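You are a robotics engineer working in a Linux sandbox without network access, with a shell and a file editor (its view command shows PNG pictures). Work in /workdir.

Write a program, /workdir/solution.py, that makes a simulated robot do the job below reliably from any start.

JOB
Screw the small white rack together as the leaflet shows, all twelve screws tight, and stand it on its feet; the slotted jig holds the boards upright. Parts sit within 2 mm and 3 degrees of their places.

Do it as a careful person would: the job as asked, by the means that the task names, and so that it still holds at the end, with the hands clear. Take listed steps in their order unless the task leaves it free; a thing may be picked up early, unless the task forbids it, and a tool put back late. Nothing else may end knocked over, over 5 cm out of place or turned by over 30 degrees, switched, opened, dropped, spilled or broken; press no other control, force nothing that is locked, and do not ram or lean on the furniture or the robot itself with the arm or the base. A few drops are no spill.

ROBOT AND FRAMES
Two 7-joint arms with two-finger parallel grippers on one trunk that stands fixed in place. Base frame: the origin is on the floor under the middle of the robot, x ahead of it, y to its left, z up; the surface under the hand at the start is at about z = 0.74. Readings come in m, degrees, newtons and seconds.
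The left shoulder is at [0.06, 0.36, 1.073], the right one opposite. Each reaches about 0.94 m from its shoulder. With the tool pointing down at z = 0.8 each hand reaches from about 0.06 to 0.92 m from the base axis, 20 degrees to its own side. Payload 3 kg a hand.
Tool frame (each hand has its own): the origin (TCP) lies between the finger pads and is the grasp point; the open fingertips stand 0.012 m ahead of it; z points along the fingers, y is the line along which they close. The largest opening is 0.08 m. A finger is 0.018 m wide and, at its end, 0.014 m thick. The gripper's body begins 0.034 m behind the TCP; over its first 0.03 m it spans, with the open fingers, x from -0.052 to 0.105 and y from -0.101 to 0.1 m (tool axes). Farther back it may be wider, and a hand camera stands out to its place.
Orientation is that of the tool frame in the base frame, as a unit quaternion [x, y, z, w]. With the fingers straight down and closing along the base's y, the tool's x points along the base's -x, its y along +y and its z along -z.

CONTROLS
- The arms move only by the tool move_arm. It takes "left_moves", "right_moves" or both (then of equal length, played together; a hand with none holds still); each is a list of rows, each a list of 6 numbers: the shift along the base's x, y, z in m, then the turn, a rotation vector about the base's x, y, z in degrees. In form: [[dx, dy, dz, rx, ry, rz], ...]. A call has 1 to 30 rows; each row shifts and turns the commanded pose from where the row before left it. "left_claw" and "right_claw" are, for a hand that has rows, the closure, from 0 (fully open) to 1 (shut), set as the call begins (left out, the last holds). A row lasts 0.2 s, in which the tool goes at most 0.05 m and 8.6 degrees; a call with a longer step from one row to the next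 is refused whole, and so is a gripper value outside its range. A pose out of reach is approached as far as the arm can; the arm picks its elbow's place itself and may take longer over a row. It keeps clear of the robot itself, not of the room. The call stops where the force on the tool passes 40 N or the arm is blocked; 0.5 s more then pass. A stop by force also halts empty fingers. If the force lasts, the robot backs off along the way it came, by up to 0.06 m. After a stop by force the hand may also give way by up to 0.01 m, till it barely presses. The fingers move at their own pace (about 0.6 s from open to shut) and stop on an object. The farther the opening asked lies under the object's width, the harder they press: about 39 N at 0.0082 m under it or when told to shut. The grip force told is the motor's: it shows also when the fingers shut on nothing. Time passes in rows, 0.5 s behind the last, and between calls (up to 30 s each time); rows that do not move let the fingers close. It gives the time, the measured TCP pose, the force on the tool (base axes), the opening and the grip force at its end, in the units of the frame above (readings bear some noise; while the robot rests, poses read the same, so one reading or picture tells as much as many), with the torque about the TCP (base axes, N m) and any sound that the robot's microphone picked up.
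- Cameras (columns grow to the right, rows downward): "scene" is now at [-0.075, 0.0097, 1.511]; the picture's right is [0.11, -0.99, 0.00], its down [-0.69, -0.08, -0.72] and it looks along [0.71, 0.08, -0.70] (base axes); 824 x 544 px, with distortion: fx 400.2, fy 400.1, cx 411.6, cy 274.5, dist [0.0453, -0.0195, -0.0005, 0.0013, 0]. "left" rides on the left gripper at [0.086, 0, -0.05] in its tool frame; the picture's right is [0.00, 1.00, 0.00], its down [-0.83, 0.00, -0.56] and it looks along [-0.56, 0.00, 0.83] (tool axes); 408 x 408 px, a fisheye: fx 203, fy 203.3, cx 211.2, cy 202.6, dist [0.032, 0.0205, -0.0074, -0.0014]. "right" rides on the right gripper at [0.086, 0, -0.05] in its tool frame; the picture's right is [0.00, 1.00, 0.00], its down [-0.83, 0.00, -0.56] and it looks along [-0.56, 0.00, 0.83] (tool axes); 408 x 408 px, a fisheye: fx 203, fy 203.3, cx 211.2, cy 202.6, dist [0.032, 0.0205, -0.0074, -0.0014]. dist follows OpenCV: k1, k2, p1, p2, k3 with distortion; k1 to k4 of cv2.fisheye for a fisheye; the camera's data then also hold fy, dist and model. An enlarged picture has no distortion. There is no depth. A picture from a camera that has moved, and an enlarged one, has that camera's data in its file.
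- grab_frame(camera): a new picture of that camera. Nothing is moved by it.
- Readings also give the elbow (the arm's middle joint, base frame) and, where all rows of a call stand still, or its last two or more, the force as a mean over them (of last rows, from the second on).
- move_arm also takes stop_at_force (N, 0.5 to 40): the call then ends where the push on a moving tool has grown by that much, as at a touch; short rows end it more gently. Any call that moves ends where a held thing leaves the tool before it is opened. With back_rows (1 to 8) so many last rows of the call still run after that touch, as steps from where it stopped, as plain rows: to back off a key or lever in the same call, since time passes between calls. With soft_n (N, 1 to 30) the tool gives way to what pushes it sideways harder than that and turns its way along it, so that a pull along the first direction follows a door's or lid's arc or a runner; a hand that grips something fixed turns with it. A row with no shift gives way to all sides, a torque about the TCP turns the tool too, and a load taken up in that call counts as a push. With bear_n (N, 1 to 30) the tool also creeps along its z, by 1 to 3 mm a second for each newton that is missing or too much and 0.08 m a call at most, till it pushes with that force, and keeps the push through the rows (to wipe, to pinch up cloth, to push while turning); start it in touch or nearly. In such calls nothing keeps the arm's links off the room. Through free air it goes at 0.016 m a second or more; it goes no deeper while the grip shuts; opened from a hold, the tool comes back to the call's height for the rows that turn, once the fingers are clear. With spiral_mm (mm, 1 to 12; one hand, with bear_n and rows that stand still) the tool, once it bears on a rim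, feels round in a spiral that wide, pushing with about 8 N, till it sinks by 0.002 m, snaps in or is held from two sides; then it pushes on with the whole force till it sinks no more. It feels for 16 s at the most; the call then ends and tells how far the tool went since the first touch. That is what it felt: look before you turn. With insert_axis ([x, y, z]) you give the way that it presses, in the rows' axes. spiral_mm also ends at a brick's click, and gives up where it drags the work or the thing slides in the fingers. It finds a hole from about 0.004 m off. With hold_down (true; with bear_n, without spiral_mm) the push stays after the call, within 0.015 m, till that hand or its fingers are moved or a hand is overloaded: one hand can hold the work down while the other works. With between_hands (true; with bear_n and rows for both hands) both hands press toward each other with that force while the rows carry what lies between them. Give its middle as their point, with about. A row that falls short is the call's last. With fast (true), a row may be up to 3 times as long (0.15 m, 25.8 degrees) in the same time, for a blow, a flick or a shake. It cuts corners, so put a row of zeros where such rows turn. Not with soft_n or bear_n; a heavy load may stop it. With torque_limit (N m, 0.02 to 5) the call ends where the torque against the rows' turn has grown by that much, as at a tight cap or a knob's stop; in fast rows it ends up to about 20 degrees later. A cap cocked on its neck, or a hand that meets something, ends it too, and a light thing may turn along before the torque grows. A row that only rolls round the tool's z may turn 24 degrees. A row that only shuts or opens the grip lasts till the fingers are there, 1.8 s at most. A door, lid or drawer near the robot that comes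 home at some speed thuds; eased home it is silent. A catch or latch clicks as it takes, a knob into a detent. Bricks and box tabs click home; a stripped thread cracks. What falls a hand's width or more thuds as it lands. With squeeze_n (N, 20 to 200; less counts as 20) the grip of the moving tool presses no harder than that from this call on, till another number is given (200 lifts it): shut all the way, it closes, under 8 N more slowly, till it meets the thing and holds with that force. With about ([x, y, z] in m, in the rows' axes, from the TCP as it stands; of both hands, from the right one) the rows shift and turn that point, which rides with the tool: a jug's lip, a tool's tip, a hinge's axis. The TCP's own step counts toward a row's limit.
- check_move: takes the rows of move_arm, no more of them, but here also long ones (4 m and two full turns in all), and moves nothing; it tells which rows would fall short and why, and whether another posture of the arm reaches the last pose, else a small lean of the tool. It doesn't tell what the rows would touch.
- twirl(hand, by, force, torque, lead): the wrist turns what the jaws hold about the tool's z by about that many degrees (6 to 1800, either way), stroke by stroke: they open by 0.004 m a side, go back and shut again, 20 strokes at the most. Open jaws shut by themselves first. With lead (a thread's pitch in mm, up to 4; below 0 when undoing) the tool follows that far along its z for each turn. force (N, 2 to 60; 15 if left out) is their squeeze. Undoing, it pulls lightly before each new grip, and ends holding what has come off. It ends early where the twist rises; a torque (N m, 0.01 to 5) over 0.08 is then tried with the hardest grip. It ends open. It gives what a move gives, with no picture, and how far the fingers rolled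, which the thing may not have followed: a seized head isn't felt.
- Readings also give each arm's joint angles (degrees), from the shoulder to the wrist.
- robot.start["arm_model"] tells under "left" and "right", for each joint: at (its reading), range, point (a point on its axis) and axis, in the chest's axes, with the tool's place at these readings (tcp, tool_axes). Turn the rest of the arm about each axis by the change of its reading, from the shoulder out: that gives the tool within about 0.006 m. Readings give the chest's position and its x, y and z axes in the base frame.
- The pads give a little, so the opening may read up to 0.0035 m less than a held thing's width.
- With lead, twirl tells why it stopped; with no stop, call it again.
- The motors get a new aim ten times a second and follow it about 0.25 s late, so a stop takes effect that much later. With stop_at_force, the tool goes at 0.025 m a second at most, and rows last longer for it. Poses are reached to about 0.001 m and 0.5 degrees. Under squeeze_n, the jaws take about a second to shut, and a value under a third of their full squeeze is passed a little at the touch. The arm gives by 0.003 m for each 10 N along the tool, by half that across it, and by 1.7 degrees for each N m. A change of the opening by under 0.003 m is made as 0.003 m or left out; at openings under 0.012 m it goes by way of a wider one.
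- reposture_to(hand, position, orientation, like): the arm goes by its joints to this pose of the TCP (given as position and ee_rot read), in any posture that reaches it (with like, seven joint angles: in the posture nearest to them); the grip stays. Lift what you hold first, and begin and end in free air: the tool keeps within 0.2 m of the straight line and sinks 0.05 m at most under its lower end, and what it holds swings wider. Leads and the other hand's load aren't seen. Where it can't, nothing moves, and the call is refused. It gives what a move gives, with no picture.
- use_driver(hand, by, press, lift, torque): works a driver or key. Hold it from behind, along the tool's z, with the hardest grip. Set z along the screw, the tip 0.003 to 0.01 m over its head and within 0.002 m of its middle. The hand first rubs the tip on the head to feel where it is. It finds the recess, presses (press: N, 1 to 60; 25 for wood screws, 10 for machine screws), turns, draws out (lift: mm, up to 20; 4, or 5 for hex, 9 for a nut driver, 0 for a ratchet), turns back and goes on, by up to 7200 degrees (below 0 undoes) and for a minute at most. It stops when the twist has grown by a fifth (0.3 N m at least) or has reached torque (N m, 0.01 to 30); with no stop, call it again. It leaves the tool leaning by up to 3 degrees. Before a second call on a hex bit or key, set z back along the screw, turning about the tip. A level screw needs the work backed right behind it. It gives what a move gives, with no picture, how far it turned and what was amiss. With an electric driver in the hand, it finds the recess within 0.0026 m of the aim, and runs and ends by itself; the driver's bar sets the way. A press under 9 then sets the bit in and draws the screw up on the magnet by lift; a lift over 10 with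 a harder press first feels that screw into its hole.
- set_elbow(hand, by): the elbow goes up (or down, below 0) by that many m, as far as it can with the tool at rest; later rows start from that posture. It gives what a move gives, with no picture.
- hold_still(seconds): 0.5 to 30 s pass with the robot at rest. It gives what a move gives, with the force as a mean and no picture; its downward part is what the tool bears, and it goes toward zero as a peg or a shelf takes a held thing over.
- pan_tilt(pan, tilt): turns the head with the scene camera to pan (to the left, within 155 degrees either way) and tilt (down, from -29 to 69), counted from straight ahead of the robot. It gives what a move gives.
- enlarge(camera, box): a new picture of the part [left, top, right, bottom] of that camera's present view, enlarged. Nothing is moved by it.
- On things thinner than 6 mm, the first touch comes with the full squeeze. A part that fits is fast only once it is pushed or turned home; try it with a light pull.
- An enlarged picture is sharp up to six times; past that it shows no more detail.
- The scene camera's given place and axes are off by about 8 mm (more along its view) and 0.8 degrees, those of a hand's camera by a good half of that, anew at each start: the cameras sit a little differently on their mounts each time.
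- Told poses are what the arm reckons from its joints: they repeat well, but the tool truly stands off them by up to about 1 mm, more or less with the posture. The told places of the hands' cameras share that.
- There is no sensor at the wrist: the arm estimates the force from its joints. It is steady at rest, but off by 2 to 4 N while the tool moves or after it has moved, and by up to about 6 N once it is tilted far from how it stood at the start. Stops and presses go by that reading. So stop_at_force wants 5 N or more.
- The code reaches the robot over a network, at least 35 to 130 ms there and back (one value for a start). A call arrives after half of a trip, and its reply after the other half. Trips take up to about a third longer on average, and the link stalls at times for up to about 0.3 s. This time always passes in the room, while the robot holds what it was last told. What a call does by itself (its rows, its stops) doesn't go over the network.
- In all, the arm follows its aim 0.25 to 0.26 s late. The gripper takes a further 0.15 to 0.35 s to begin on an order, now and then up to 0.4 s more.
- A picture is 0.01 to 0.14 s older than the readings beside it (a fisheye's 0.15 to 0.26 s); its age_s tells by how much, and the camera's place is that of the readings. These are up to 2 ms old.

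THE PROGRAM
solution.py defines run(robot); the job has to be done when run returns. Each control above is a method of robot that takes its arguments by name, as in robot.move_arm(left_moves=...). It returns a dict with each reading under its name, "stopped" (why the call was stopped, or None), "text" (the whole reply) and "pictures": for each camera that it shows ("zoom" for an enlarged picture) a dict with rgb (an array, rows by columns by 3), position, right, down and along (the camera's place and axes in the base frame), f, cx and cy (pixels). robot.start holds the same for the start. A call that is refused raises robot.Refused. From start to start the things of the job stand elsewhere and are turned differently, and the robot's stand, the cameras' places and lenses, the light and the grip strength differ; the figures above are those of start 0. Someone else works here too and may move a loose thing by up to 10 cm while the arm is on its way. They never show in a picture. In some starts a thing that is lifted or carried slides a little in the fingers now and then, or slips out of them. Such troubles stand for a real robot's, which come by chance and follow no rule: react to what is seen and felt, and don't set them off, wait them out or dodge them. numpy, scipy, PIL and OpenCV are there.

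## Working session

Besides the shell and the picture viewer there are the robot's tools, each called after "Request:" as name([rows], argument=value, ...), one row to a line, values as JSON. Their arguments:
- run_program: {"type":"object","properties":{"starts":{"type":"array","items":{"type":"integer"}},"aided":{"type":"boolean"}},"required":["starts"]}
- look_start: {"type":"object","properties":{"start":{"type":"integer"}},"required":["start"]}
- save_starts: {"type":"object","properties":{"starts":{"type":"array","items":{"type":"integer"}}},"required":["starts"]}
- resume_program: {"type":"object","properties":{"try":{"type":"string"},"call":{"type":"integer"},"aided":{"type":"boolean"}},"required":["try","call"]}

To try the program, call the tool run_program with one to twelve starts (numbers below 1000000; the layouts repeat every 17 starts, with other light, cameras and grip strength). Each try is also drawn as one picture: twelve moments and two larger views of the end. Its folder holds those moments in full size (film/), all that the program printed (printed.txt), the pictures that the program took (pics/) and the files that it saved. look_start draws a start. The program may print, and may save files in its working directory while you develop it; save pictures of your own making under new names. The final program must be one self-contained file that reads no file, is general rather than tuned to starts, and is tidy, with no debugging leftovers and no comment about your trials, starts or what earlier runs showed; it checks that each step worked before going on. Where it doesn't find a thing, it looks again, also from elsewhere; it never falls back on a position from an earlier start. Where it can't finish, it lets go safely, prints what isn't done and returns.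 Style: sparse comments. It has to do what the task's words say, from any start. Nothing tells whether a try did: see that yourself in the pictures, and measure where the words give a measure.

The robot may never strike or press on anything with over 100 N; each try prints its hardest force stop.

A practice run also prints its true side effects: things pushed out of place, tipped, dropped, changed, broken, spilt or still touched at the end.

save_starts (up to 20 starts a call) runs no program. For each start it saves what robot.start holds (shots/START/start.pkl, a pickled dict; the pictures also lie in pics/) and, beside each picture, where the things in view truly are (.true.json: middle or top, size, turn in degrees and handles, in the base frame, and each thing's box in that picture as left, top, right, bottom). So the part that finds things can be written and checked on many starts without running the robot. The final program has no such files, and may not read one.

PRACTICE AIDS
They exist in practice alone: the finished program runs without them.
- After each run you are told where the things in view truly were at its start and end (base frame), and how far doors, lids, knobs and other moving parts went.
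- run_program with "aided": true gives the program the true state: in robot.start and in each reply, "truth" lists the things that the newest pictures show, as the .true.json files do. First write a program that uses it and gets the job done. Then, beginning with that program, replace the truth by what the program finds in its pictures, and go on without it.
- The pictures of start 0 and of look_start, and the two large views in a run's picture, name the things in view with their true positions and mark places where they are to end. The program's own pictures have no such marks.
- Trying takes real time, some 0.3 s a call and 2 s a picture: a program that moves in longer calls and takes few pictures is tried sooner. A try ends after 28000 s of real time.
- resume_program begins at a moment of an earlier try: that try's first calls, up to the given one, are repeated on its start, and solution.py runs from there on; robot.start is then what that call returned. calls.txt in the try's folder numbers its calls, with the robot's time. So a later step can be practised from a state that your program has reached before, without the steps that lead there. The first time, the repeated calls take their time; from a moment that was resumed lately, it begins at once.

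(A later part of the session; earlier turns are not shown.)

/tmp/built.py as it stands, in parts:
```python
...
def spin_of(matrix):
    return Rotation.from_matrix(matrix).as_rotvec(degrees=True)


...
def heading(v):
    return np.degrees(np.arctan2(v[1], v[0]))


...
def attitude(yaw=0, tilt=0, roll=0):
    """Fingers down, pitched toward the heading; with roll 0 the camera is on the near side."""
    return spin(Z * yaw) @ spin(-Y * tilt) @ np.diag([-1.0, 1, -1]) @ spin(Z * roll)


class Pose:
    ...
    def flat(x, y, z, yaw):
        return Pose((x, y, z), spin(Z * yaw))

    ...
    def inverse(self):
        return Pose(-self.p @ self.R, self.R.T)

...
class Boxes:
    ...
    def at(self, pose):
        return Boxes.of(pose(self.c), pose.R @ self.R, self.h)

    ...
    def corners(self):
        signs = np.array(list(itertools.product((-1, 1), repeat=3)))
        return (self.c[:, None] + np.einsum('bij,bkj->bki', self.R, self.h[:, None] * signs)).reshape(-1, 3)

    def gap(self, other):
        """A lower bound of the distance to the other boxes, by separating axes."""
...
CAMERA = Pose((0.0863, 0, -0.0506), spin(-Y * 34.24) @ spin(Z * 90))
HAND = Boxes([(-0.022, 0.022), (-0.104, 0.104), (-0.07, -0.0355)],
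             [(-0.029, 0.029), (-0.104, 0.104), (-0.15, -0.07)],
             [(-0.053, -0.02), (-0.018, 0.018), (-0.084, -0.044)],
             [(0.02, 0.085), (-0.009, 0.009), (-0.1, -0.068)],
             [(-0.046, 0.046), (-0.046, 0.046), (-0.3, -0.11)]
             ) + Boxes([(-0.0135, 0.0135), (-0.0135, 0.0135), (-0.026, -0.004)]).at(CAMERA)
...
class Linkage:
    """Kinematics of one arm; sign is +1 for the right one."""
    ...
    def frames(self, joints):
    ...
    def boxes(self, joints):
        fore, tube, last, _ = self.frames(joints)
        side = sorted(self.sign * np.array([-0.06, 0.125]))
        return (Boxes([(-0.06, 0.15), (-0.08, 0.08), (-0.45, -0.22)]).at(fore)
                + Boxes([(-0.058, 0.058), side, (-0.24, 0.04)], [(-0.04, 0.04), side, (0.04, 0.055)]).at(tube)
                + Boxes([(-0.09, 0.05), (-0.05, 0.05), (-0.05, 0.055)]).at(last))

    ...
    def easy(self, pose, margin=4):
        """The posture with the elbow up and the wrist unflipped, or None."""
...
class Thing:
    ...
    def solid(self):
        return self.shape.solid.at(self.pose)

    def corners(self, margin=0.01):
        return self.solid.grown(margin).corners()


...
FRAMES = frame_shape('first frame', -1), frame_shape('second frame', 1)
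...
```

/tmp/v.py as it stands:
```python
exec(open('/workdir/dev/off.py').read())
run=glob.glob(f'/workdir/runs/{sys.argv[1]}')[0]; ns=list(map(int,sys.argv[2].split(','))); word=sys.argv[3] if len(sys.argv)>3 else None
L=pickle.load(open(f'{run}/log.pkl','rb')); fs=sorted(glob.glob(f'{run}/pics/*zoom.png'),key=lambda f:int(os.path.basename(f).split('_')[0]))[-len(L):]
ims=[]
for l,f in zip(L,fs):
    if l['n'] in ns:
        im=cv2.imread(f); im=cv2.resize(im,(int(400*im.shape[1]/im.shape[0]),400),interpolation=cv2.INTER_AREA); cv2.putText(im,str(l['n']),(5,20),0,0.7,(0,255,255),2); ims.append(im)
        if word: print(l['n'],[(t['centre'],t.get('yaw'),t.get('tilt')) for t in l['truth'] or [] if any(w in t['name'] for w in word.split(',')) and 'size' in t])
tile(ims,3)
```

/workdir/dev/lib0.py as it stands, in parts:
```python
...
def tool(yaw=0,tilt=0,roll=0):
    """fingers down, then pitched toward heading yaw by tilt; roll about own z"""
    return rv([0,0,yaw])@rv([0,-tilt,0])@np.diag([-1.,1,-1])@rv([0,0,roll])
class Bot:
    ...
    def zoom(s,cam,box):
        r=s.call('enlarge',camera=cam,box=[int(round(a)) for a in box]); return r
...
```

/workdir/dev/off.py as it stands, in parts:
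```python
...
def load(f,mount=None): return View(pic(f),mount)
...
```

```bash
cd /workdir; cat src/g_stock.py src/k_rack.py
```

```text
# ---------------------------------------------------------------- taking stock

FROM_ABOVE, FROM_CLOSE, FROM_AFAR = (0, 15, 10, 0.26, 0), (0, 15, -3, 0.17, 0), (0, 20, 10, 0.38, 0)


def block(name, *spans, pose=Pose()):
    return Thing(Shape(name, Boxes(*spans)), pose)


def facing(pose, yaw):
    """Of a symmetric thing's two poses, the one that heads nearer to the yaw."""
    return pose if abs(wrap(pose.yaw - yaw)) <= 90 else pose.turned(spin(Z * 180))


class Workshop(Bench):
    """Finds the things and keeps track of them."""

    def __init__(self, robot):
        super().__init__(robot)
        self.loose, self.tight, self.jig_home, self.jig_free = [], [], None, False

    def clear_view(self):
        for arm in sorted((self.left, self.right), key=lambda arm: abs(arm.told.p[1])):
            self.park(arm)
        return self.overview()

    def find(self, shape, views, height, turn=90, count=3):
        found = locate(shape, views, np.array([0.75, 0.05, self.table + height]), (0.25, 0.6), turn=turn, count=count)
        if found[0][1] < 0.25:
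            raise Trouble(f'cannot find the {shape.name}')
        return [pose for pose, _ in found]

    def find_frames(self, views):
        first, *others = self.find(LADDER, views, 0.02, count=5)
        second = next((pose for pose in others if pose.apart(first)[0] > 0.13), None)
        if second is None:
            raise Trouble('cannot find both frames')
        return sorted((first, second), key=lambda pose: abs(pose.p[1]))

    def find_table_front(self, views, limit):
        """The first long edge of the table top that lies nearer than the limit."""
        points = grid(Pose((limit - 0.1, 0, self.table)), (0.1, 0.35), 0.002)
        strength = cue_map('edge', views, points)[..., 0].mean(0)
        columns = np.nonzero(strength > 0.6 * strength.max())[0]
        return points[0, columns[-1], 0]

    def calibrate_arm(self, arm):
        top = self.table
        self.things = [block('unknown', [(0.55, 1.1), (-0.5, 0.65), (top, top + 0.11)],
                             [(0.78, 1.1), (-0.45, 0.3), (top, top + 0.23)])]
        views = self.clear_view()
        near, far = self.find_frames(views)
        holder = self.find(HOLDER, views, 0, turn=30)[0]
        self.things = [block('unknown', [(0.5, 1.1), (-0.6, 0.65), (top, top + 0.015)],
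                             [(near.p[0] + 0.05, 1.1), (-0.6, 0.65), (top, top + 0.045)],
                             [(0.55, 1.1), (far.p[1] + 0.05, 0.7), (top, top + 0.11)],
                             [(holder.p[0] + 0.04, 1.1), (-0.7, holder.p[1] + 0.1), (top, top + 0.23)])]
        frame = self.calibrate(arm, near)
        self.park(arm)
        return frame

    def calibrate_cameras(self):
        self.call('pan_tilt', pan=0, tilt=45)
        self.lens['scene'] = self.call('grab_frame', camera='scene')['pictures']['scene']
        poses = [self.persist(self.calibrate_arm, arm, tries=6) for arm in (self.left, self.right)]
        self.table = np.mean([pose.p[2] for pose in poses]) - THICK
        self.calibrate_scene(poses[1])

    def take_stock(self):
        views, top = self.clear_view(), self.table
        self.frames = [Thing(shape, pose.at_height(top + height))
                       for shape, pose, height in zip(FRAMES, self.find_frames(views), (THICK, CLEATS + THICK))]
        self.jig = Thing(JIG, self.find(JIG, views, JIG_HEIGHT)[0])
        self.holder = Thing(HOLDER, self.find(HOLDER, views, 0, turn=30)[0])
        self.driver = Thing(DRIVER, self.holder.pose @ Pose(DRIVER_HOLE))
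        self.hand_driver = Thing(Shape('hand driver', HAND_DRIVER), self.holder.pose)
        boards = self.find(BOARDS, views, 0.008 + BOARD_WIDTH / 2)[0]
        self.boards = [Thing(BOARD, boards @ Pose(Y * y)) for y in (-0.05, 0, 0.05)]
        self.table_front = self.find_table_front(views, min(thing.corners(0)[:, 0].min()
                                                            for thing in (self.holder, self.jig)) - 0.02)
        insert = block('insert', [(-0.15, 0.15), (-0.24, 0.1), (-0.056, -0.047)], pose=boards)
        self.things = [*self.frames, self.jig, self.holder, self.driver, self.hand_driver, *self.boards, insert,
                       self.backdrop(self.jig, 0.5, 0), self.backdrop(self.frames[1], 0.1, 0.3)]
        middle = (self.holder.corners(0)[:, 1].max() + insert.corners(0)[:, 1].min()) / 2
        self.work_place = Pose((self.table_front + 0.085, middle + 0.02, top + JIG_HEIGHT))

    def backdrop(self, thing, right, left):
        """The space behind a thing, where the leaflet leans."""
        x = max(thing.corners(0)[:, 0].max(), self.holder.corners(0)[:, 0].max()) + 0.035
        y = thing.corners(0)[:, 1]
        return block('backdrop', [(0, 0.3), (y.min() - right, y.max() + left), (0, 0.32)],
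                     pose=Pose((x, 0, self.table), spin(Y * 20)))

    def others(self, *things):
        return self.obstacles(things)

    def measure(self, thing, pose, views, free, reach, holes=4, least=0.4):
        """How well the views bear out a thing near a pose (0: not at all), and the pose. Holes count before edges."""
        shape, cover, support = thing.shape, self.others(thing), 0
        for arm in (self.left, self.right):
            cover += arm.hand(arm.told, load=arm.held is not thing)
        if shape not in FRAMES or self.loose:
            fitted, share, count = refine(shape, views, pose, free, (reach, 0.003, 0.0015, 0.001), cover=cover)
            self.note('edges', shape.name, count, round(share, 2), fitted.p.round(4), spin_of(fitted.R).round(2))
            if count >= 30 and share > least:
                support, pose = count, fitted
        if len(shape.holes) and not (shape in FRAMES and self.loose):
            rough = pose if support else refine(shape, views, pose, FLAT, (reach,), hole_marks)[0]
            fitted, share, count = refine(shape, views, rough, free, (0.003, 0.002), hole_marks)
            self.note('holes', shape.name, count, round(share, 2), fitted.p.round(4), spin_of(fitted.R).round(2))
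            if count >= holes and share > 0.7:
                support, pose = support + 20 * count, fitted
        return support, pose

    def fit(self, thing, views, free=LEVEL, reach=0.006, holes=4):
        """Update a thing's pose from the views, if they bear it out."""
        support, thing.pose = self.measure(thing, thing.pose, views, free, reach, holes, 0.66 if thing.shape is JIG else 0.4)
        return support > 0

    def glance(self, arm, thing):
        """Close pictures of a thing from where the hand is."""
        if thing.shape in (*FRAMES, SHELVES):
            return [arm.look(thing.pose(rectangle((u - 0.014, u + 0.014), (-0.055, 0.055))[:, 0])) for u in (-PITCH, 0, PITCH)]
        if thing.shape is JIG:
            return [arm.look(thing.pose(rectangle((-0.065, 0.065), (y - 0.04, y + 0.04))[:, 0])) for y in (-PITCH, 0, PITCH)]
        return [arm.look(thing.corners(0.015))]

    def check_grip(self, arm):
        """Measure how the held thing sits in the fingers."""
        thing = arm.held
        views = self.glance(arm, thing)
        thing.pose = views[0].tool @ arm.grip
        self.fit(thing, views, FREE)
        arm.grip = views[0].tool.inverse() @ thing.pose

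    def places(self, arm, thing, width, moved):
        """Where a thing may be: where it was, then what the hand's camera and the head's turn up around there."""
        last = thing.pose
        if not moved:
            yield last
        for by_hand in (True, False):
            thing.pose = last
            if by_hand and not self.take_stance(arm, last.p, FROM_AFAR, width):
                continue
            views = [arm.look(thing.corners(0.08))] if by_hand else self.clear_view()
            found = locate(LADDER if thing.shape in FRAMES else thing.shape, views, last.p, (0.13, 0.13), last.yaw, 40)
            measured = [self.measure(thing, facing(pose, last.yaw), views, FLAT, 0.01) for pose, _ in found]
            yield from (pose for _, pose in sorted(measured, key=lambda pair: -pair[0])[:2 if by_hand else 3])
        thing.pose = last

    def sight(self, arm, thing, stance, free=LEVEL, width=None, moved=False):
        """Measure a thing with the hand's camera, searching for it if it has moved; gives the views."""
        for pose in self.places(arm, thing, width, moved):
            thing.pose = pose
            if self.take_stance(arm, pose.p, stance, width):
                views = self.glance(arm, thing)
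                if self.fit(thing, views, free, holes=5):
                    return views
        raise Trouble(f'cannot find the {thing.shape.name} again')


# ---------------------------------------------------------------- turning the rack

RACK_GRIP = Pose((0.026 - BOARD_WIDTH / 2, 0, -0.124), attitude(0, 90, 180))
UNDERSIDE = Pose((0, 0, -THICK - BOARD_LENGTH), spin(X * 180))
FOOT = 0.135


class Builder(Driller):
    """Turns the rack over and stands it up."""

    rack = None

    def take_rack(self, frames):
        """Grip the middle board by its near edge. The rack has the axes of its upper frame."""
        arm, top = self.left, self.frame
        if self.rack in self.things:
            arm.move(width=0.04)
            arm.back_off(-X * 0.1, step=0.015)
            top.pose = self.rack.pose
            self.things = [thing for thing in self.things if thing is not self.rack] + [self.shelves, *frames]
        self.park(self.right)
        self.sight(arm, top, FROM_ABOVE, FLAT, OPEN)
        self.shelves.pose = top.pose - Z * THICK
        if not self.jig_free:
            self.jig.pose = Pose.flat(*top.pose.p[:2], self.jig.pose.p[2], top.pose.yaw - 90)
        boards = SHELVES.solid.at(Pose(-Z * THICK))
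        solid = boards + top.shape.solid
        if len(frames) > 1:
            frames[0].pose = top.pose @ UNDERSIDE @ Pose(Z * THICK)
            solid += frames[0].solid.at(top.pose.inverse())
        self.rack = rack = Thing(Shape('rack', solid, edges=boards.edges()), top.pose)

        def grip():
            return facing(rack.pose @ Pose(R=spin(Z * 90)), 0) @ RACK_GRIP

        self.travel(arm, grip() - X * 0.1, rest=2)
        view = arm.look(rack.pose(boards.corners()))
        cover = self.others(self.shelves, *frames) + arm.hand(view.tool)
        seen, share, count = refine(rack.shape, [view], rack.pose, cover=cover)
        self.note('rack', share, count, (seen.p - rack.pose.p) * 1e3, seen.yaw - rack.pose.yaw)
        if share < 0.3 or seen.apart(rack.pose)[0] > 0.006:
            raise Trouble('the rack is not where it was')
        arm.move(grip() - X * 0.045, width=0.05)
        arm.move(grip(), step=0.005, stop_at_force=12)
        arm.take(rack, THICK)
        self.things = [thing for thing in self.things if thing not in (self.shelves, *frames)] + [rack]

    def return_jig(self):
        """Push the jig home by the rack that stands in it, and lift the rack out."""
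        arm, jig, home = self.left, self.jig, self.jig_home
        if not self.jig_free:
            in_hand = jig.pose.inverse() @ arm.aim
            for short in (0.005, 0.015, 0.025, 0.035):
                goal = Pose(home.p - X * short, jig.pose.R)
                way = arm.aim.toward(goal @ in_hand, 0.02, 8)
                if self.room(arm, way + [way[-1] + Z * 0.05], Boxes(), start=arm.joints) > 0:
                    break
            try:
                arm.move(way[-1], step=0.008)
            finally:
                jig.pose = arm.told @ in_hand.inverse()
            self.note('pushed', jig.pose.p - home.p, arm.force)
            arm.move(arm.aim - X * 0.001, arm.aim + Z * (SLOT_DEPTH + 0.02), step=0.005)
            self.note('lifted', arm.force, arm.reading('wrist_torque'))
            self.jig_free = True

    def turn_rack(self, goal, way):
        """Roll the held rack about the fingers, the given way round, set it down at the goal and let go."""
        arm, rack = self.left, self.rack
        tool = arm.carrying(goal)
        above = tool.at_height(self.table + 0.205)
        left = wrap(spin_of(tool.R @ arm.aim.R.T)[0] - 100 * way) + 100 * way
        arm.move(arm.aim + Z * 0.02, step=0.008)
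        arm.move(above.turned(spin(-X * left)), step=0.015)
        self.note('above', arm.force, arm.reading('wrist_torque'))
        arm.move(above.turned(spin(-X * left / 2)), above, turn=5)
        self.note('turned', arm.force, arm.reading('wrist_torque'), arm.joints)
        arm.move(tool + Z * 0.012, step=0.012)
        self.note('down', arm.move(tool - Z * 0.002, step=0.002, feel=True, stop_at_force=16), (arm.told.p - tool.p) * 1e3, arm.force)
        if arm.told.p[2] > tool.p[2] + 0.008:
            arm.back_off(Z * 0.02, step=0.008)
            raise Trouble('the rack does not come down on the table')
        arm.release(0.04)
        arm.back_off(-X * 0.1, step=0.015)
        rack.pose = goal

    def flip_rack(self):
        """Lay the rack on its first frame, with the boards' free ends up."""
        first, arm = self.frames[0], self.left
        if not arm.held:
            self.take_rack([first])
        rack = self.rack
        self.return_jig()
        x, y, _ = self.work_place.p
        self.turn_rack(Pose((x - 0.005, y + 0.02, self.table), spin(X * 180) @ spin(Z * 90)), 1)
        first.pose, self.shelves.pose = rack.pose, rack.pose @ UNDERSIDE
        self.things = [thing for thing in self.things if thing is not rack] + [first, self.shelves]

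    def stand_rack(self):
        if not self.left.held:
            self.take_rack(self.frames)
        x, y, _ = self.work_place.p
        self.turn_rack(Pose((x + 0.005, y + 0.1, self.table + FOOT), spin(-X * 90) @ spin(-Z * 90)), -1)

    def check_rack(self):
        rack = self.rack
        self.clear_view()
        shape = Shape('rack', rack.shape.solid, edges=rack.shape.solid.edges())
        pose, share, count = refine(shape, [self.scene(rack.corners())], rack.pose, reaches=(0.01, 0.005, 0.003))
        self.note('standing', share, count, (pose.p - rack.pose.p) * 1e3)
        if share < 0.4:
            raise Trouble('the rack is not seen on its feet')

    def let_go(self, arm):
        """Put down what the hand holds and take it away."""
        if arm.held is self.driver:
            with contextlib.suppress(Trouble):
                self.return_driver()
        if arm.held:
            arm.move(arm.aim - Z * (arm.held.corners(0.005)[:, 2].max() - self.table), step=0.005, feel=True, stop_at_force=12)
            arm.release(min(arm.width + 0.02, OPEN))
            arm.back_off(-arm.aim.R[:, 2] * 0.06, step=0.015)
        self.park(arm)

    def steps(self):
        """The job's steps, each with the number of tries that it gets."""
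        return [('find the parts', self.calibrate_cameras, 2),
                ('find the parts', self.take_stock, 3),
                ('clear the work place', self.clear_work_place, 4),
                ('clear the work place', self.gather_screws, 10),
                ('fetch the jig', self.fetch_jig, 4),
                ('lay out the screws', self.gather_screws, 12),
                ('stand the boards in the jig', self.stand_boards, 1),
                ('lay the first frame on them', lambda: self.lay_frame(self.frames[0]), 4),
                ('screw it down', self.screw_frame, 1),
                ('turn the rack over and put the jig back', self.flip_rack, 4),
                ('lay the second frame on the boards', lambda: self.lay_frame(self.frames[1]), 4),
                ('screw that down', self.screw_frame, 1),
                ('stand the rack on its feet', self.stand_rack, 4),
                ('see that it stands', self.check_rack, 2)]


def run(robot):
    builder = Builder(robot)
    steps = builder.steps()
    for number, (_, step, tries) in enumerate(steps):
        try:
            builder.persist(step, tries=tries)
        except Exception as trouble:
            for arm in (builder.right, builder.left):
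                    builder.let_go(arm)
            print(f'Stopped: {trouble}. Not done:', '; '.join(dict.fromkeys(name for name, *_ in steps[number:])))
            return
    print('The rack is screwed together and stands on its feet.')
```

```bash
cd /workdir; cat > /tmp/g1.py <<'E'
exec(open('/workdir/dev/off.py').read())
# link gaps to the top frame in pinch and lane poses, for all runs of a batch
for run in sorted(glob.glob(f'/workdir/runs/{sys.argv[1]}*')):
    L=pickle.load(open(f'{run}/log.pkl','rb')); fs=sorted(glob.glob(f'{run}/pics/*zoom.json'),key=lambda f:int(os.path.basename(f).split('_')[0]))[-len(L):]
    links=Linkage(1); out=[]
    for l,f in zip(L,fs):
        if l['tag'] not in('s8','s11') or l['cam']!='right': continue
        T=[t for t in l['truth'] or [] if 'ladder' in t['name'] and 'size' in t and t['centre'][2]>0.9]
        if not T: continue
        z=json.load(open(f)); cam=Pose(z['position'],np.c_[z['right'],z['down'],z['along']]); tool=cam@CAMERA.inverse()
        if tool.p[2]>0.83: continue
        t=T[0]; fr=Pose.flat(t['centre'][0],t['centre'][1],t['centre'][2]+0.007,t['yaw'])
        fr=fr@Pose(-X*0.02)
        low=tool-Z*(0.03 if tool.p[2]>0.79 else 0.006)
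        q=links.easy(low)
        if q is None: continue
        B=links.boxes(q); g=B.gap(FRAMES[0].solid.at(fr)); gh=HAND.at(low).gap(FRAMES[0].solid.at(fr))
        if min(g,gh)<0.02: out.append(f"#{l['n']} link {g*1e3:.0f} hand {gh*1e3:.0f} at {low.p.round(3)} yaw {heading(-low.R[:,0]):.0f}")
    print(run[-11:],len(out)); [print('    ',o) for o in out[:int(sys.argv[2])]]
E
python3 /tmp/g1.py 051_start76 30
```

```text
051_start76 12
     #1065 link 5 hand 18 at [ 0.673 -0.288  0.777] yaw 180
     #1068 link 4 hand 16 at [ 0.652 -0.286  0.778] yaw 0
     #1070 link 4 hand 17 at [ 0.654 -0.287  0.778] yaw 0
     #1106 link 5 hand 18 at [ 0.674 -0.287  0.777] yaw 180
     #1110 link 6 hand 18 at [ 0.653 -0.288  0.779] yaw 1
     #1112 link 6 hand 18 at [ 0.653 -0.288  0.779] yaw 1
     #1148 link 10 hand 20 at [ 0.678 -0.288  0.778] yaw 0
     #1151 link 11 hand 21 at [ 0.65  -0.289  0.779] yaw -1
     #1153 link 10 hand 20 at [ 0.65  -0.288  0.778] yaw -1
     #1230 link 7 hand 17 at [ 0.654 -0.286  0.779] yaw -1
     #1232 link 8 hand 15 at [ 0.657 -0.286  0.779] yaw 6
     #1234 link 8 hand 15 at [ 0.657 -0.285  0.779] yaw 6
```

```bash
cd /workdir; cat /tmp/n.sh; grep -E "#11[34][0-9] elbow" runs/051_start76/notes.txt | cut -c1-260; grep -c elbow runs/051_start76/notes.txt; python3 /tmp/v.py 051_start76 1135,1148,1151,1165
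```

```text
#!/bin/bash
# n.sh RUN from-call to-call [width]
awk -v a=$2 -v b=$3 '{n=substr($2,2)+0; if(n>=a&&n<=b)print}' /workdir/runs/$1/notes.txt | grep -v " elbow " | sed 's/np.float64//g; s/stopped in row \([0-9]*\).*as was asked[^[]*/STOP\1 /' | cut -c1-${4:-170}
1605.3 #1133 elbow [ 54.7  20.2 -22.4 114.8   4.9  21.   14.1] [ 54.7  20.2 -22.4 114.8   4.9  21.   14.1] [ 32.4593  18.7258  -0.1122 114.6274 -12.5108  21.4855  26.    ] [0.3 0.3 0.3]
1617.3 #1141 elbow [ 11.4  44.9 -10.9 100.7  32.   23.7 -45.9] [ 11.3  44.9 -10.9 100.6  32.   23.7 -45.9] [ -1.6954  43.9433   2.399  102.0412  11.7325  20.5714 -33.    ] [ 0.3 -0.2 -0.1]
1628.1 #1149 elbow [ 25.2  34.6 -15.8 119.8  25.   13.2 -10.7] [ 13.5  33.   -6.1 120.9   5.1  11.6   3.9] [  7.1564  32.8773  -0.8369 120.8623  -5.9926  11.4824  12.    ] [ 0.7318 -1.096   0.9938]
63
```

```bash
cd /workdir; cat > /tmp/g2.py <<'E'
exec(open('/workdir/dev/off.py').read())
links=Linkage(1)
fr=Pose.flat(0.612,-0.009,0.938,-91)@Pose(-X*0.02)
for q in ([25.2,34.6,-15.8,119.8,25,13.2,-10.7],[13.5,33,-6.1,120.9,5.1,11.6,3.9],[7.1564,32.8773,-0.8369,120.8623,-5.9926,11.4824,12.]):
    q=np.array(q); T=links.frames(q)[-1]
    B=links.boxes(q)
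    print(T.p,spin_of(T.R@attitude().T),[round(B.at(Pose(-Z*d)).gap(FRAMES[0].solid.at(fr))*1e3) for d in (0,0.015,0.03)])
print(FRAMES[0].solid.at(fr).corners().min(0))
E
python3 /tmp/g2.py; for s in 76 73 70; do grep elbow runs/051_start$s/notes.txt | sed 's/[][]/ /g' | awk '{print $2, "q3",$6,"->",$13,"easy",$20,"  q5",$8,"->",$15,"easy",$22, " q6", $9}' | head -24; echo; done
```

```text
[ 0.6782 -0.2869  0.8076] [ -0.0139 -14.888    0.2171] [-15, -19, -19]
[ 0.6781 -0.2885  0.8084] [ -0.05   -14.8595   0.0416] [5, 3, 2]
[ 0.6782 -0.2875  0.8079] [  0.     -14.932    0.2298] [13, 10, 7]
[ 0.5468 -0.1651  0.924 ]
#7 q3 -20.3 -> -20.3 easy 0.0886   q5 -10.8 -> -10.8 easy 0.0457  q6 60.
#19 q3 22. -> 22. easy 1.6805   q5 -3.3 -> -3.3 easy 9.1373  q6 36.
#33 q3 13.4 -> 13.4 easy -0.1987   q5 -13.9 -> -13.9 easy 0.2049  q6 44.5
#41 q3 14.9 -> 14.9 easy -1.1302   q5 -15. -> -15. easy -4.1593  q6 33.8
#44 q3 30.4 -> 30.4 easy 0.8569   q5 -4.9 -> -4.9 easy 10.7133  q6 34.9
#52 q3 15.5 -> 15.5 easy -0.3981   q5 -21.8 -> -21.8 easy -11.6451  q6 29.8
#59 q3 -7.2 -> -7.2 easy -36.6052   q5 -86. -> -86. easy -73.5916  q6 4.
#81 q3 15.7 -> 15.7 easy -0.3011   q5 -18. -> -18. easy -7.8716  q6 35.9
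#85 q3 15.7 -> 15.7 easy -0.3723   q5 -18. -> -18. easy -7.8175  q6 36.1
#94 q3 41.8 -> 9.8 easy 1.0178   q5 -36.3 -> -3.4 easy 4.7918  q6 62.7
#102 q3 -44.7 -> -18. easy -1.9719   q5 31.9 -> 2.4 easy -12.3003  q6 49.5
#155 q3 41.9 -> 12.2 easy 0.1691   q5 -48.7 -> -14.1 easy 0.0574  q6 39.
#164 q3 -27.1 -> -19.5 easy -0.0069   q5 26.6 -> 18.8 easy -0.6344  q6 35.
#182 q3 -14. -> -14. easy 0.4845   q5 12.4 -> 12.4 easy -1.6815  q6 27.7
#184 q3 -29.9 -> -21. easy 0.0886   q5 -17. -> -11.4 easy 0.0457  q6 61.1
#202 q3 -22.6 -> -14. easy 0.9442   q5 -14. -> -8.5 easy 0.5646  q6 62.
#313 q3 -31.9 -> -25.9 easy 0.0886   q5 -17.8 -> -14. easy 0.0457  q6 62.1
#402 q3 -10.8 -> -10.8 easy 0.1296   q5 13.1 -> 13.2 easy 2.528  q6 31.8
#441 q3 22.2 -> 10. easy 2.4691   q5 16. -> 28.2 easy 35.2361  q6 38.6
#512 q3 -15. -> -15. easy -0.6652   q5 15.4 -> 15.4 easy 1.0998  q6 32.2
#530 q3 -34.3 -> -34.3 easy 0.9395   q5 6.6 -> 6.6 easy -11.7912  q6 25.1
#539 q3 -30.4 -> -23.2 easy 0.0293   q5 30.3 -> 22.8 easy -0.1762  q6 31.3
#541 q3 -19.2 -> -3. easy 0.6945   q5 14.6 -> 5.1 easy 2.937  q6 71.3
#565 q3 -18.9 -> -8.2 easy 0.5096   q5 19.4 -> 8.3 easy -0.3289  q6 38.

#18 q3 20.6 -> 20.6 easy 0.8538   q5 -1.3 -> -1.3 easy 10.4049  q6 37.3
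#27 q3 -28.7 -> -28.6 easy -13.1025   q5 -58.8 -> -58.8 easy -73.6262  q6 -4.1
#33 q3 12.7 -> 12.7 easy 0.7549   q5 -13. -> -13. easy -0.7784  q6 44.8
#41 q3 12.2 -> 12.2 easy 0.4268   q5 -15.1 -> -15.1 easy -4.7381  q6 45.9
#44 q3 27.2 -> 18.4 easy 1.3462   q5 -13.3 -> -5.8 easy 7.598  q6 44.5
#57 q3 -18.8 -> -18.8 easy -4.7183   q5 -37.1 -> -37. easy -55.9294  q6 4.
#101 q3 -13.9 -> -13.9 easy -1.6706   q5 0. -> -0.1 easy -11.6413  q6 47.1
#146 q3 36.5 -> 8.9 easy -0.7021   q5 -37.7 -> -8.8 easy 0.8985  q6 45.1
#162 q3 10. -> 10. easy -0.5935   q5 -10.1 -> -10.1 easy 0.5996  q6 37.8
#178 q3 13.4 -> 13.4 easy 0.7323   q5 -13.1 -> -13.1 easy -0.528  q6 34.1
#186 q3 14.1 -> 14.1 easy 0.544   q5 -18.1 -> -18.1 easy -1.9302  q6 43.9
#205 q3 13. -> 13. easy -0.0864   q5 -17.8 -> -17.8 easy 0.5833  q6 32.4
#213 q3 11.2 -> 11.2 easy -0.9611   q5 -20.9 -> -20.9 easy -3.0128  q6 21.9
#223 q3 -21.9 -> -14.3 easy 0.1802   q5 17.9 -> 9.5 easy -6.3088  q6 51.2
#231 q3 -20. -> -8.9 easy -7.3476   q5 13.2 -> 1.9 easy 0.3407  q6 42.7
#277 q3 27.7 -> 4.7 easy -0.2172   q5 -32.3 -> -6.3 easy -0.7755  q6 47.7
#288 q3 -14.5 -> -14.5 easy -1.5762   q5 8.5 -> 8.5 easy -2.479  q6 54.2
#294 q3 -15.8 -> -15.8 easy -0.3868   q5 9.9 -> 9.8 easy -2.0595  q6 49.5
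#300 q3 -20.5 -> -20.5 easy 1.0294   q5 13.4 -> 13.4 easy -0.5175  q6 43.9
#307 q3 -21.2 -> -21.1 easy 0.0886   q5 -11. -> -11.1 easy 0.0457  q6 60.3
#330 q3 -24.4 -> -15.9 easy 0.9442   q5 -15. -> -9.5 easy 0.5646  q6 62.
#355 q3 -16.2 -> -16.1 easy -2.7707   q5 -7.8 -> -7.8 easy -26.3892  q6 17.
#364 q3 -13.8 -> -13.8 easy -2.3844   q5 -6.4 -> -6.4 easy -19.4247  q6 18.
#416 q3 22.4 -> 11.6 easy -0.5981   q5 -22.8 -> -11.5 easy 0.3225  q6 34.9

#17 q3 19.5 -> 19.5 easy 0.7839   q5 0.6 -> 0.6 easy 11.0512  q6 37.1
#36 q3 13.8 -> 13.8 easy 0.4205   q5 -15. -> -15. easy -4.3999  q6 57.2
#39 q3 12.6 -> 12.6 easy 0.5357   q5 -15.8 -> -15.7 easy -4.8082  q6 50.7
#42 q3 27. -> 19.3 easy 0.7717   q5 -15.4 -> -8.3 easy 7.2403  q6 47.9
#55 q3 -15.6 -> -15.5 easy -5.3725   q5 -33.3 -> -33.2 easy -47.8694  q6 8.3
#100 q3 -18. -> -3.7 easy -0.4505   q5 3.9 -> -10.5 easy -13.7455  q6 44.4
#145 q3 35.7 -> 6. easy 0.0415   q5 -37.1 -> -5.7 easy -0.2163  q6 46.3
#156 q3 -42.2 -> -25.8 easy -30.3734   q5 41.1 -> 22.6 easy 27.7109  q6 54.1
#165 q3 22.6 -> 14.3 easy 0.4028   q5 -20.1 -> -12.1 easy 0.8466  q6 46.9
#175 q3 -20.2 -> -20.2 easy -1.1275   q5 7.7 -> 7.7 easy -13.0711  q6 59.6
#184 q3 19. -> 6.6 easy 0.8776   q5 -11.6 -> -1.2 easy 3.297  q6 53.6
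#201 q3 -19.7 -> -9.9 easy -0.0729   q5 20.2 -> 10.2 easy 0.2681  q6 37.5
#234 q3 -19.2 -> -4.8 easy 0.9442   q5 -12. -> -3.1 easy 0.5646  q6 61.3
#300 q3 20.4 -> 8. easy -1.8094   q5 -34.3 -> -20.3 easy -8.9417  q6 53.6
#308 q3 11.5 -> 11.5 easy -0.8335   q5 -21.3 -> -21.3 easy -4.2303  q6 26.1
#318 q3 -12.5 -> -12.5 easy -0.6972   q5 8.1 -> 8.1 easy -8.0715  q6 33.5
#326 q3 -29.4 -> -6.6 easy -2.3138   q5 13.1 -> -10.9 easy -14.8945  q6 45.6
#336 q3 5. -> 5. easy -7.1937   q5 -70.7 -> -70.6 easy -57.9201  q6 35.7
#344 q3 10.5 -> 10.5 easy -3.2168   q5 -128.5 -> -128.5 easy 29.3966  q6 12.7
#462 q3 14.5 -> 14.5 easy 1.4251   q5 -1.5 -> -1.5 easy 11.7017  q6 47.8
#553 q3 -13.3 -> -13.2 easy -0.3372   q5 13.7 -> 13.7 easy 0.3935  q6 45.5
#571 q3 -13.9 -> -13.9 easy 0.6623   q5 23.6 -> 23.6 easy 8.61  q6 29.4
#574 q3 -25.1 -> -19.8 easy -0.3313   q5 26.3 -> 20.8 easy 0.3404  q6 46.8
#582 q3 -19.7 -> -11.4 easy 0.1827   q5 20.7 -> 12. easy 0.0754  q6 46.2
```

```bash
cd /workdir; ls runs | sed 's/_.*//' | uniq -c | tail -12 | tr '\n' ' '; cat > /tmp/e3.py <<'E'
import pickle,glob,sys,numpy as np,re
# shift of the top frame relative to the boards during the screw steps
for run in sorted(sum((glob.glob(f'/workdir/runs/{a}_*') for a in sys.argv[1:]),[])):
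    try: L=pickle.load(open(f'{run}/log.pkl','rb'))
    except Exception: continue
    out=[]; last=None
    for l in L:
        if l['tag'] not in('s8','s11'): last=None; continue
        T=[t for t in l['truth'] or [] if 'ladder' in t['name'] and 'size' in t and t['centre'][2]>0.9]
        B=[t for t in l['truth'] or [] if t['name']=='small shelf board' and 'size' in t]
        if not T or len(B)<3: continue
        c=(np.array(T[0]['centre'][:2])-np.mean([b['centre'][:2] for b in B],0))*1e3
        c=np.r_[c,(T[0]['yaw']-np.mean([b['yaw']%180 for b in B])+45)%90-45]
        if last is None: last=(c,l['n'])
        if abs(c-last[0]).max()>1.7: out.append(f"{l['tag']} #{last[1]}-{l['n']} {(c-last[0]).round().astype(int).tolist()}"); last=(c,l['n'])
        else: last=(last[0],l['n'])
    if out: print(run[-11:],' | '.join(out)[:250])
E
python3 /tmp/e3.py 048 049 050 051
```

```text
      1 040       1 041       4 042      12 043       5 044       1 045       1 046       1 047       1 048      12 049      12 050      12 051 049_start52 s8 #571-577 [0, 0, 27] | s8 #590-599 [0, 0, -34] | s8 #607-616 [0, 0, -4] | s8 #626-636 [0, 0, 9] | s8 #663-672 [0, 0, 11] | s8 #680-689 [0, 0, -9]
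049_start54 s8 #594-601 [0, 0, 41] | s8 #618-623 [0, 0, -29] | s8 #641-648 [0, 0, -13] | s8 #665-670 [0, 0, 2] | s8 #687-694 [0, 0, -13] | s8 #706-710 [0, 0, 11] | s8 #732-736 [0, 0, -4] | s8 #738-742 [0, 0, 15] | s8 #744-748 [0, 0, -23] | s8 #750-754 [0, 0, 12]
049_start56 s8 #677-684 [0, 0, -11] | s8 #702-710 [0, 0, 12] | s8 #726-735 [0, -1, -6] | s8 #746-758 [0, 1, 5] | s8 #838-848 [0, 0, -2]
049_start61 s8 #553-560 [0, 0, 2] | s8 #577-587 [0, -1, -11] | s8 #597-607 [0, 0, 5] | s8 #636-647 [0, 0, 3] | s8 #657-667 [0, 0, 5] | s8 #675-684 [0, 0, -6] | s11 #1040-1051 [-1, 0, 3] | s11 #1060-1070 [0, 0, 5] | s11 #1080-1091 [0, 0, -7] | s11 #1109-1119 [0, 
049_start66 s8 #597-604 [0, 0, 9] | s8 #622-629 [0, 0, -5] | s8 #692-697 [0, 0, -3] | s8 #747-755 [0, -1, -16] | s8 #771-775 [0, 0, 24] | s8 #781-785 [0, 0, -6] | s8 #787-792 [0, 0, -12] | s8 #794-798 [0, 0, 11]
050_start51 s8 #523-529 [0, 0, 4] | s8 #572-580 [0, 0, -6] | s8 #598-607 [0, 0, 5] | s8 #652-661 [0, 0, -3] | s8 #682-691 [-1, 0, -11] | s8 #695-698 [0, 0, 6] | s8 #698-701 [0, 0, -9] | s8 #707-716 [0, 0, 12] | s8 #720-723 [0, 0, 3] | s8 #723-726 [0, 0, -2] | s8
050_start52 s8 #668-671 [0, 0, -3] | s8 #671-674 [0, 0, 4] | s8 #680-689 [0, 1, -11] | s8 #693-696 [0, 0, -2] | s8 #704-713 [1, 0, 13] | s8 #717-720 [0, 0, -4] | s8 #720-723 [0, 0, 4] | s8 #729-739 [0, 0, -7] | s8 #743-746 [0, 0, 18] | s8 #746-749 [0, 0, -27] | 
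050_start53 s8 #594-600 [0, 0, -3] | s8 #617-626 [0, 0, 4] | s8 #750-759 [0, 1, -10] | s8 #763-766 [0, 0, -6] | s8 #775-783 [0, 0, 28] | s8 #787-790 [0, 0, -14] | s8 #799-808 [0, 0, 8] | s8 #812-815 [0, 0, 17] | s8 #815-818 [0, 0, -32] | s8 #822-830 [0, 0, 8] | 
050_start55 s8 #495-502 [0, 0, 12] | s8 #519-528 [0, 0, -9] | s8 #718-727 [0, -1, -16] | s8 #734-737 [0, 0, 3] | s8 #743-752 [0, 0, 13] | s8 #756-759 [0, 0, -2] | s8 #768-779 [0, 0, -2] | s8 #786-789 [0, 1, -3] | s8 #793-802 [-1, 0, 7] | s8 #818-827 [1, 0, 8] | 
050_start57 s8 #578-586 [0, 0, -9] | s8 #604-613 [0, 0, 10] | s8 #630-637 [0, 0, -2] | s8 #673-676 [0, 0, -3] | s8 #676-679 [0, 0, 3] | s8 #685-693 [0, 0, -17] | s8 #697-700 [0, 0, 9] | s8 #700-703 [0, 0, -7] | s8 #709-718 [0, 0, 14] | s8 #744-747 [0, 0, -3] | s
050_start58 s8 #645-648 [0, 0, -3] | s8 #648-651 [0, 0, 3] | s8 #655-663 [2, 1, -1] | s8 #667-670 [0, -1, -6] | s8 #670-673 [0, 0, 6] | s8 #689-699 [0, 0, 26] | s8 #706-709 [0, 0, -6] | s8 #715-724 [0, 0, -22] | s8 #728-731 [0, 0, 2] | s8 #753-756 [0, 0, -3] | s
050_start59 s8 #597-604 [0, 0, -4] | s8 #741-753 [0, 1, 22] | s8 #753-754 [0, -1, -8] | s8 #754-755 [0, 0, -2] | s8 #755-757 [1, -2, -12] | s8 #757-772 [0, 3, 1] | s8 #810-824 [0, 0, 17] | s8 #825-836 [0, 0, -20] | s8 #855-867 [0, 0, -39] | s8 #867-868 [0, 0, 16
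050_start60 s8 #604-607 [0, 0, 2] | s8 #607-610 [0, 0, 6] | s8 #614-623 [0, 0, -21] | s8 #627-630 [0, 0, 5] | s8 #630-633 [0, 0, -4] | s8 #643-653 [0, 0, 9] | s8 #657-660 [0, 0, 3] | s8 #667-677 [0, 0, -5] | s8 #681-684 [0, 0, -7] | s8 #693-698 [0, 0, 15] | s8 #
050_start65 s8 #507-515 [0, 0, -6] | s8 #531-539 [0, 0, 6] | s8 #633-636 [0, 0, -30] | s8 #642-653 [0, 0, 27] | s8 #657-660 [0, 0, -22] | s8 #669-679 [0, 0, 26] | s8 #693-702 [0, 0, -4] | s8 #706-709 [0, 0, -25] | s8 #709-712 [0, 0, 17] | s8 #718-728 [0, 0, 16] 
051_start68 s8 #530-538 [0, 0, 16] | s8 #555-563 [0, 0, -19] | s8 #581-590 [0, 0, 5] | s8 #636-644 [0, 0, -2] | s8 #672-682 [3, 0, -7] | s8 #686-689 [0, 0, -2] | s8 #689-692 [0, 0, 4] | s8 #724-734 [0, 0, -3] | s8 #738-741 [0, 0, -4] | s8 #748-757 [0, 0, 11] | s
051_start69 s8 #781-789 [0, 1, -8] | s8 #793-796 [0, 0, 19] | s8 #796-799 [0, 0, -46] | s8 #803-811 [0, 0, 12] | s8 #815-818 [0, 0, 19] | s8 #818-821 [0, 0, 2] | s8 #827-837 [0, 0, -5] | s8 #853-861 [-1, 0, 6] | s8 #868-871 [0, 0, -3] | s8 #877-885 [1, 0, 8] | s
051_start70 s8 #564-573 [0, 0, 4] | s8 #593-601 [0, 0, -5] | s8 #619-628 [0, 0, -3] | s8 #641-644 [0, 0, -5] | s8 #650-662 [0, 0, -2] | s8 #666-669 [0, 0, -5] | s8 #669-672 [0, 0, 3] | s8 #678-687 [0, 1, 11] | s8 #714-717 [0, 0, -5] | s8 #726-735 [-1, -1, 5] | s
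051_start71 s8 #536-542 [0, 0, -7] | s8 #558-566 [0, 0, 5] | s8 #583-589 [0, 0, -5] | s8 #670-673 [0, 0, 6] | s8 #680-689 [0, 0, -14] | s8 #705-714 [1, 0, 12] | s8 #731-741 [0, 0, 2] | s8 #745-748 [0, 0, -8] | s8 #755-764 [-1, 0, 7] | s8 #780-789 [0, 0, 2] | s8 
051_start72 s8 #559-566 [0, 0, 15] | s8 #586-595 [0, 0, -11] | s8 #605-608 [0, 0, -4] | s8 #617-627 [-1, 1, -2] | s8 #631-634 [0, 0, -8] | s8 #634-637 [0, 0, -2] | s8 #643-652 [0, 0, 14] | s8 #656-659 [0, 0, -2] | s8 #666-675 [0, 0, 2] | s8 #679-682 [0, 0, -3] |
051_start73 s8 #931-938 [0, 0, 4] | s8 #955-963 [0, 0, -4] | s8 #976-979 [0, 0, 16] | s8 #985-988 [0, 0, -15] | s8 #990-994 [0, 2, -23] | s8 #994-996 [0, -1, 4] | s8 #996-1001 [1, -1, 27] | s8 #1001-1003 [0, 0, -31] | s8 #1003-1008 [-1, 2, 20] | s8 #1008-1010 [-
051_start74 s8 #737-744 [0, 0, -7] | s8 #761-769 [0, 0, 7] | s8 #879-882 [0, 0, -3] | s8 #882-885 [0, 0, 3] | s8 #897-906 [1, 0, -7] | s8 #910-913 [0, -1, 19] | s8 #913-916 [0, 0, 12] | s8 #920-929 [1, 1, -26] | s8 #958-961 [0, 0, -32] | s8 #961-964 [0, 0, 30] |
051_start75 s8 #516-523 [0, 0, -8] | s8 #545-554 [0, 0, 20] | s8 #572-580 [0, 0, -13] | s8 #616-619 [0, 0, -5] | s8 #623-627 [0, 0, 5] | s8 #668-673 [0, 0, -8] | s8 #675-679 [0, 0, 9] | s8 #679-681 [0, 0, 3] | s8 #681-686 [0, 0, -3] | s8 #686-696 [0, 0, -23] | s
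051_start76 s8 #498-505 [0, 0, 5] | s8 #690-693 [0, 0, -9] | s8 #693-696 [0, 0, 9] | s8 #702-711 [0, 0, -7] | s8 #715-718 [0, 0, -2] | s8 #725-733 [-1, -1, 8] | s8 #763-766 [1, 0, -13] | s8 #766-769 [0, 0, 4] | s8 #773-777 [0, 0, 25] | s8 #779-784 [0, 0, -26] | 
051_start77 s8 #611-619 [1, 0, -7] | s8 #628-631 [0, 0, 8] | s8 #645-655 [0, 0, -11] | s8 #659-662 [0, 0, -4] | s8 #662-665 [0, 0, 2] | s8 #671-681 [0, 0, 13] | s8 #688-691 [0, 0, -2] | s8 #734-737 [1, 0, 2] | s8 #746-755 [0, 0, 3] | s8 #759-762 [0, 0, 2] | s8 #
051_start78 s8 #543-550 [0, 0, 19] | s8 #568-576 [0, 1, -21] | s8 #595-603 [0, 0, 5] | s8 #622-631 [0, 0, -4] | s8 #693-696 [0, 0, 3] | s8 #696-699 [0, 0, -4] | s8 #705-715 [0, 0, -8] | s8 #729-738 [0, 0, 8] | s8 #742-745 [0, 0, 4] | s8 #752-761 [0, 0, -5] | s8 
051_start79 s8 #818-826 [0, 0, -14] | s8 #844-852 [0, 0, 12] | s8 #870-879 [0, 0, -4] | s8 #896-903 [0, 0, 11] | s8 #922-932 [0, 0, 24] | s8 #940-943 [0, 0, -28] | s8 #943-946 [0, 0, 10] | s8 #952-962 [0, 0, -25] | s8 #966-969 [0, 0, 12] | s8 #969-972 [0, 0, -15
```

```bash
cd /workdir; /tmp/n.sh 051_start75 1100 1570 150 | grep -v -E "edges|holes" | head -110
```

```text
1509.1 #1105 spot 1.0 [1.4376 0.0957 0.    ] 10
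1509.1 #1105 laid
1509.1 #1105 cost True 0.0 [-0.078  0.012  0.032]
1509.1 #1105 pinch [[1.0, 0.0, 8.0], [-29.0, 0.0, 10.0]] 10
1511.8 #1108 spot 1.0 [0.3855 0.1649 0.    ] 0
1516.8 #1112 down [ 0.5808 -0.3857 -0.386 ]
1519.4 #1114 width 0.0068
1529.0 #1119 pivoted [ 16.8  33.   -7.3 124.6  23.7  -2.4 -12.4]
1534.0 #1123 hole [-0.2133 -1.001  -0.7433] [-0.067   0.0272 -0.1148]
1534.0 #1123 in hand 0.99 [ 3.2188  0.3771 -0.6607] [-0.1424  2.322   0.0088]
1538.5 #1128 in 14.059182913707446 0.013
1543.9 #1132 cost False 4.5 [ 0.013 -0.064  0.012]
1543.9 #1132 pinch [[3.0, 11.0, 9.0], [14.0, -17.0, 10.0]] 7
1552.6 #1135 spot 0.7 [0. 0. 0.] 0
1557.5 #1139 down [ 0.385   0.0553 -0.0449]
1560.5 #1141 width 0.0
1560.5 #1141 the fingers missed the screw; trying again
1611.8 #1193 screws 0 []
1694.7 #1244 screws 2 [((0.003), (-0.076), (0.012), -107, (0.85)), ((-0.113), (-0.094), (0.013), 3, (0.76))]
1694.7 #1244 cost False 4.6 [ 0.003 -0.076  0.012]
1694.7 #1244 pinch [[25.0, 6.0, 4.0], [-4.0, -2.0, 4.0]] -90
1729.7 #1246 spot 0.87 [-0.2383 -0.9738  0.    ] 1
1734.7 #1250 down [-0.4495  1.0595  0.1008]
1738.4 #1252 width 0.0029
1750.7 #1260 spot 1.0 [-1.2032 -0.8554  0.    ] 1
1750.7 #1260 laid
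1750.7 #1260 cost True 0.0 [-0.08   0.011  0.032]
1750.7 #1260 pinch [[1.0, -0.0, 8.0], [-29.0, 0.0, 10.0]] 1
1752.2 #1262 spot 1.0 [-0.3914  0.3618  0.    ] 0
1757.1 #1266 down [-0.4297  0.1113 -0.9257]
1759.7 #1268 width 0.0068
1768.4 #1272 pivoted [ 13.   32.7  -6.3 125.2   3.9  -2.3   4.6]
1777.1 #1277 hole [-0.9425 -0.8525 -0.6971] [-0.2397  0.1187 -0.3532]
1777.1 #1277 in hand 1.0 [2.3263 0.6906 0.2537] [-2.8564 14.8971 -0.0253]
1781.8 #1282 in 13.648100739462876 0.013
1785.5 #1285 cost False 10.1 [-0.113 -0.094  0.013]
1785.5 #1285 pinch [[-7.0, 14.0, 1.0], [-8.0, -15.0, 8.0]] 90
1800.0 #1287 spot 0.48 [ 0.2579 -2.2832  0.    ] -1
1800.0 #1287 the screw is not where it was; trying again
1820.9 #1318 screws 1 [((-0.105), (-0.1), (0.005), 5, (0.83))]
1844.0 #1319 cost False 6.3 [-0.105 -0.1    0.005]
1844.0 #1319 pinch [[5.0, -13.0, 9.0], [12.0, 16.0, 12.0]] -99
1849.8 #1321 spot 0.7 [0. 0. 0.] 0
1854.7 #1325 down [ 0.9114  0.0626 -0.1107]
1858.1 #1327 width 0.0004
1858.1 #1327 the fingers missed the screw; trying again
1907.9 #1376 screws 0 []
1988.8 #1426 screws 1 [((-0.092), (-0.093), (0.005), -3, (0.74))]
1988.8 #1426 cost False 12.4 [-0.092 -0.093  0.005]
1988.8 #1426 pinch [[-8.0, 14.0, 9.0], [-7.0, -16.0, 11.0]] 89
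2024.6 #1429 spot 0.93 [-0.4005 -3.0913  0.    ] 1
2029.5 #1433 down [-0.3377 -0.0845  0.693 ]
2033.9 #1435 width 0.0011
2033.9 #1435 the fingers missed the screw; trying again
2069.4 #1465 stopped in row 1 (right hand): the held thing left the tool; the commanded pose is now the measured one; trying again
2114.2 #1513 screws 0 []
2198.8 #1565 screws 0 []
2198.8 #1565 no screw is within reach; trying again
```

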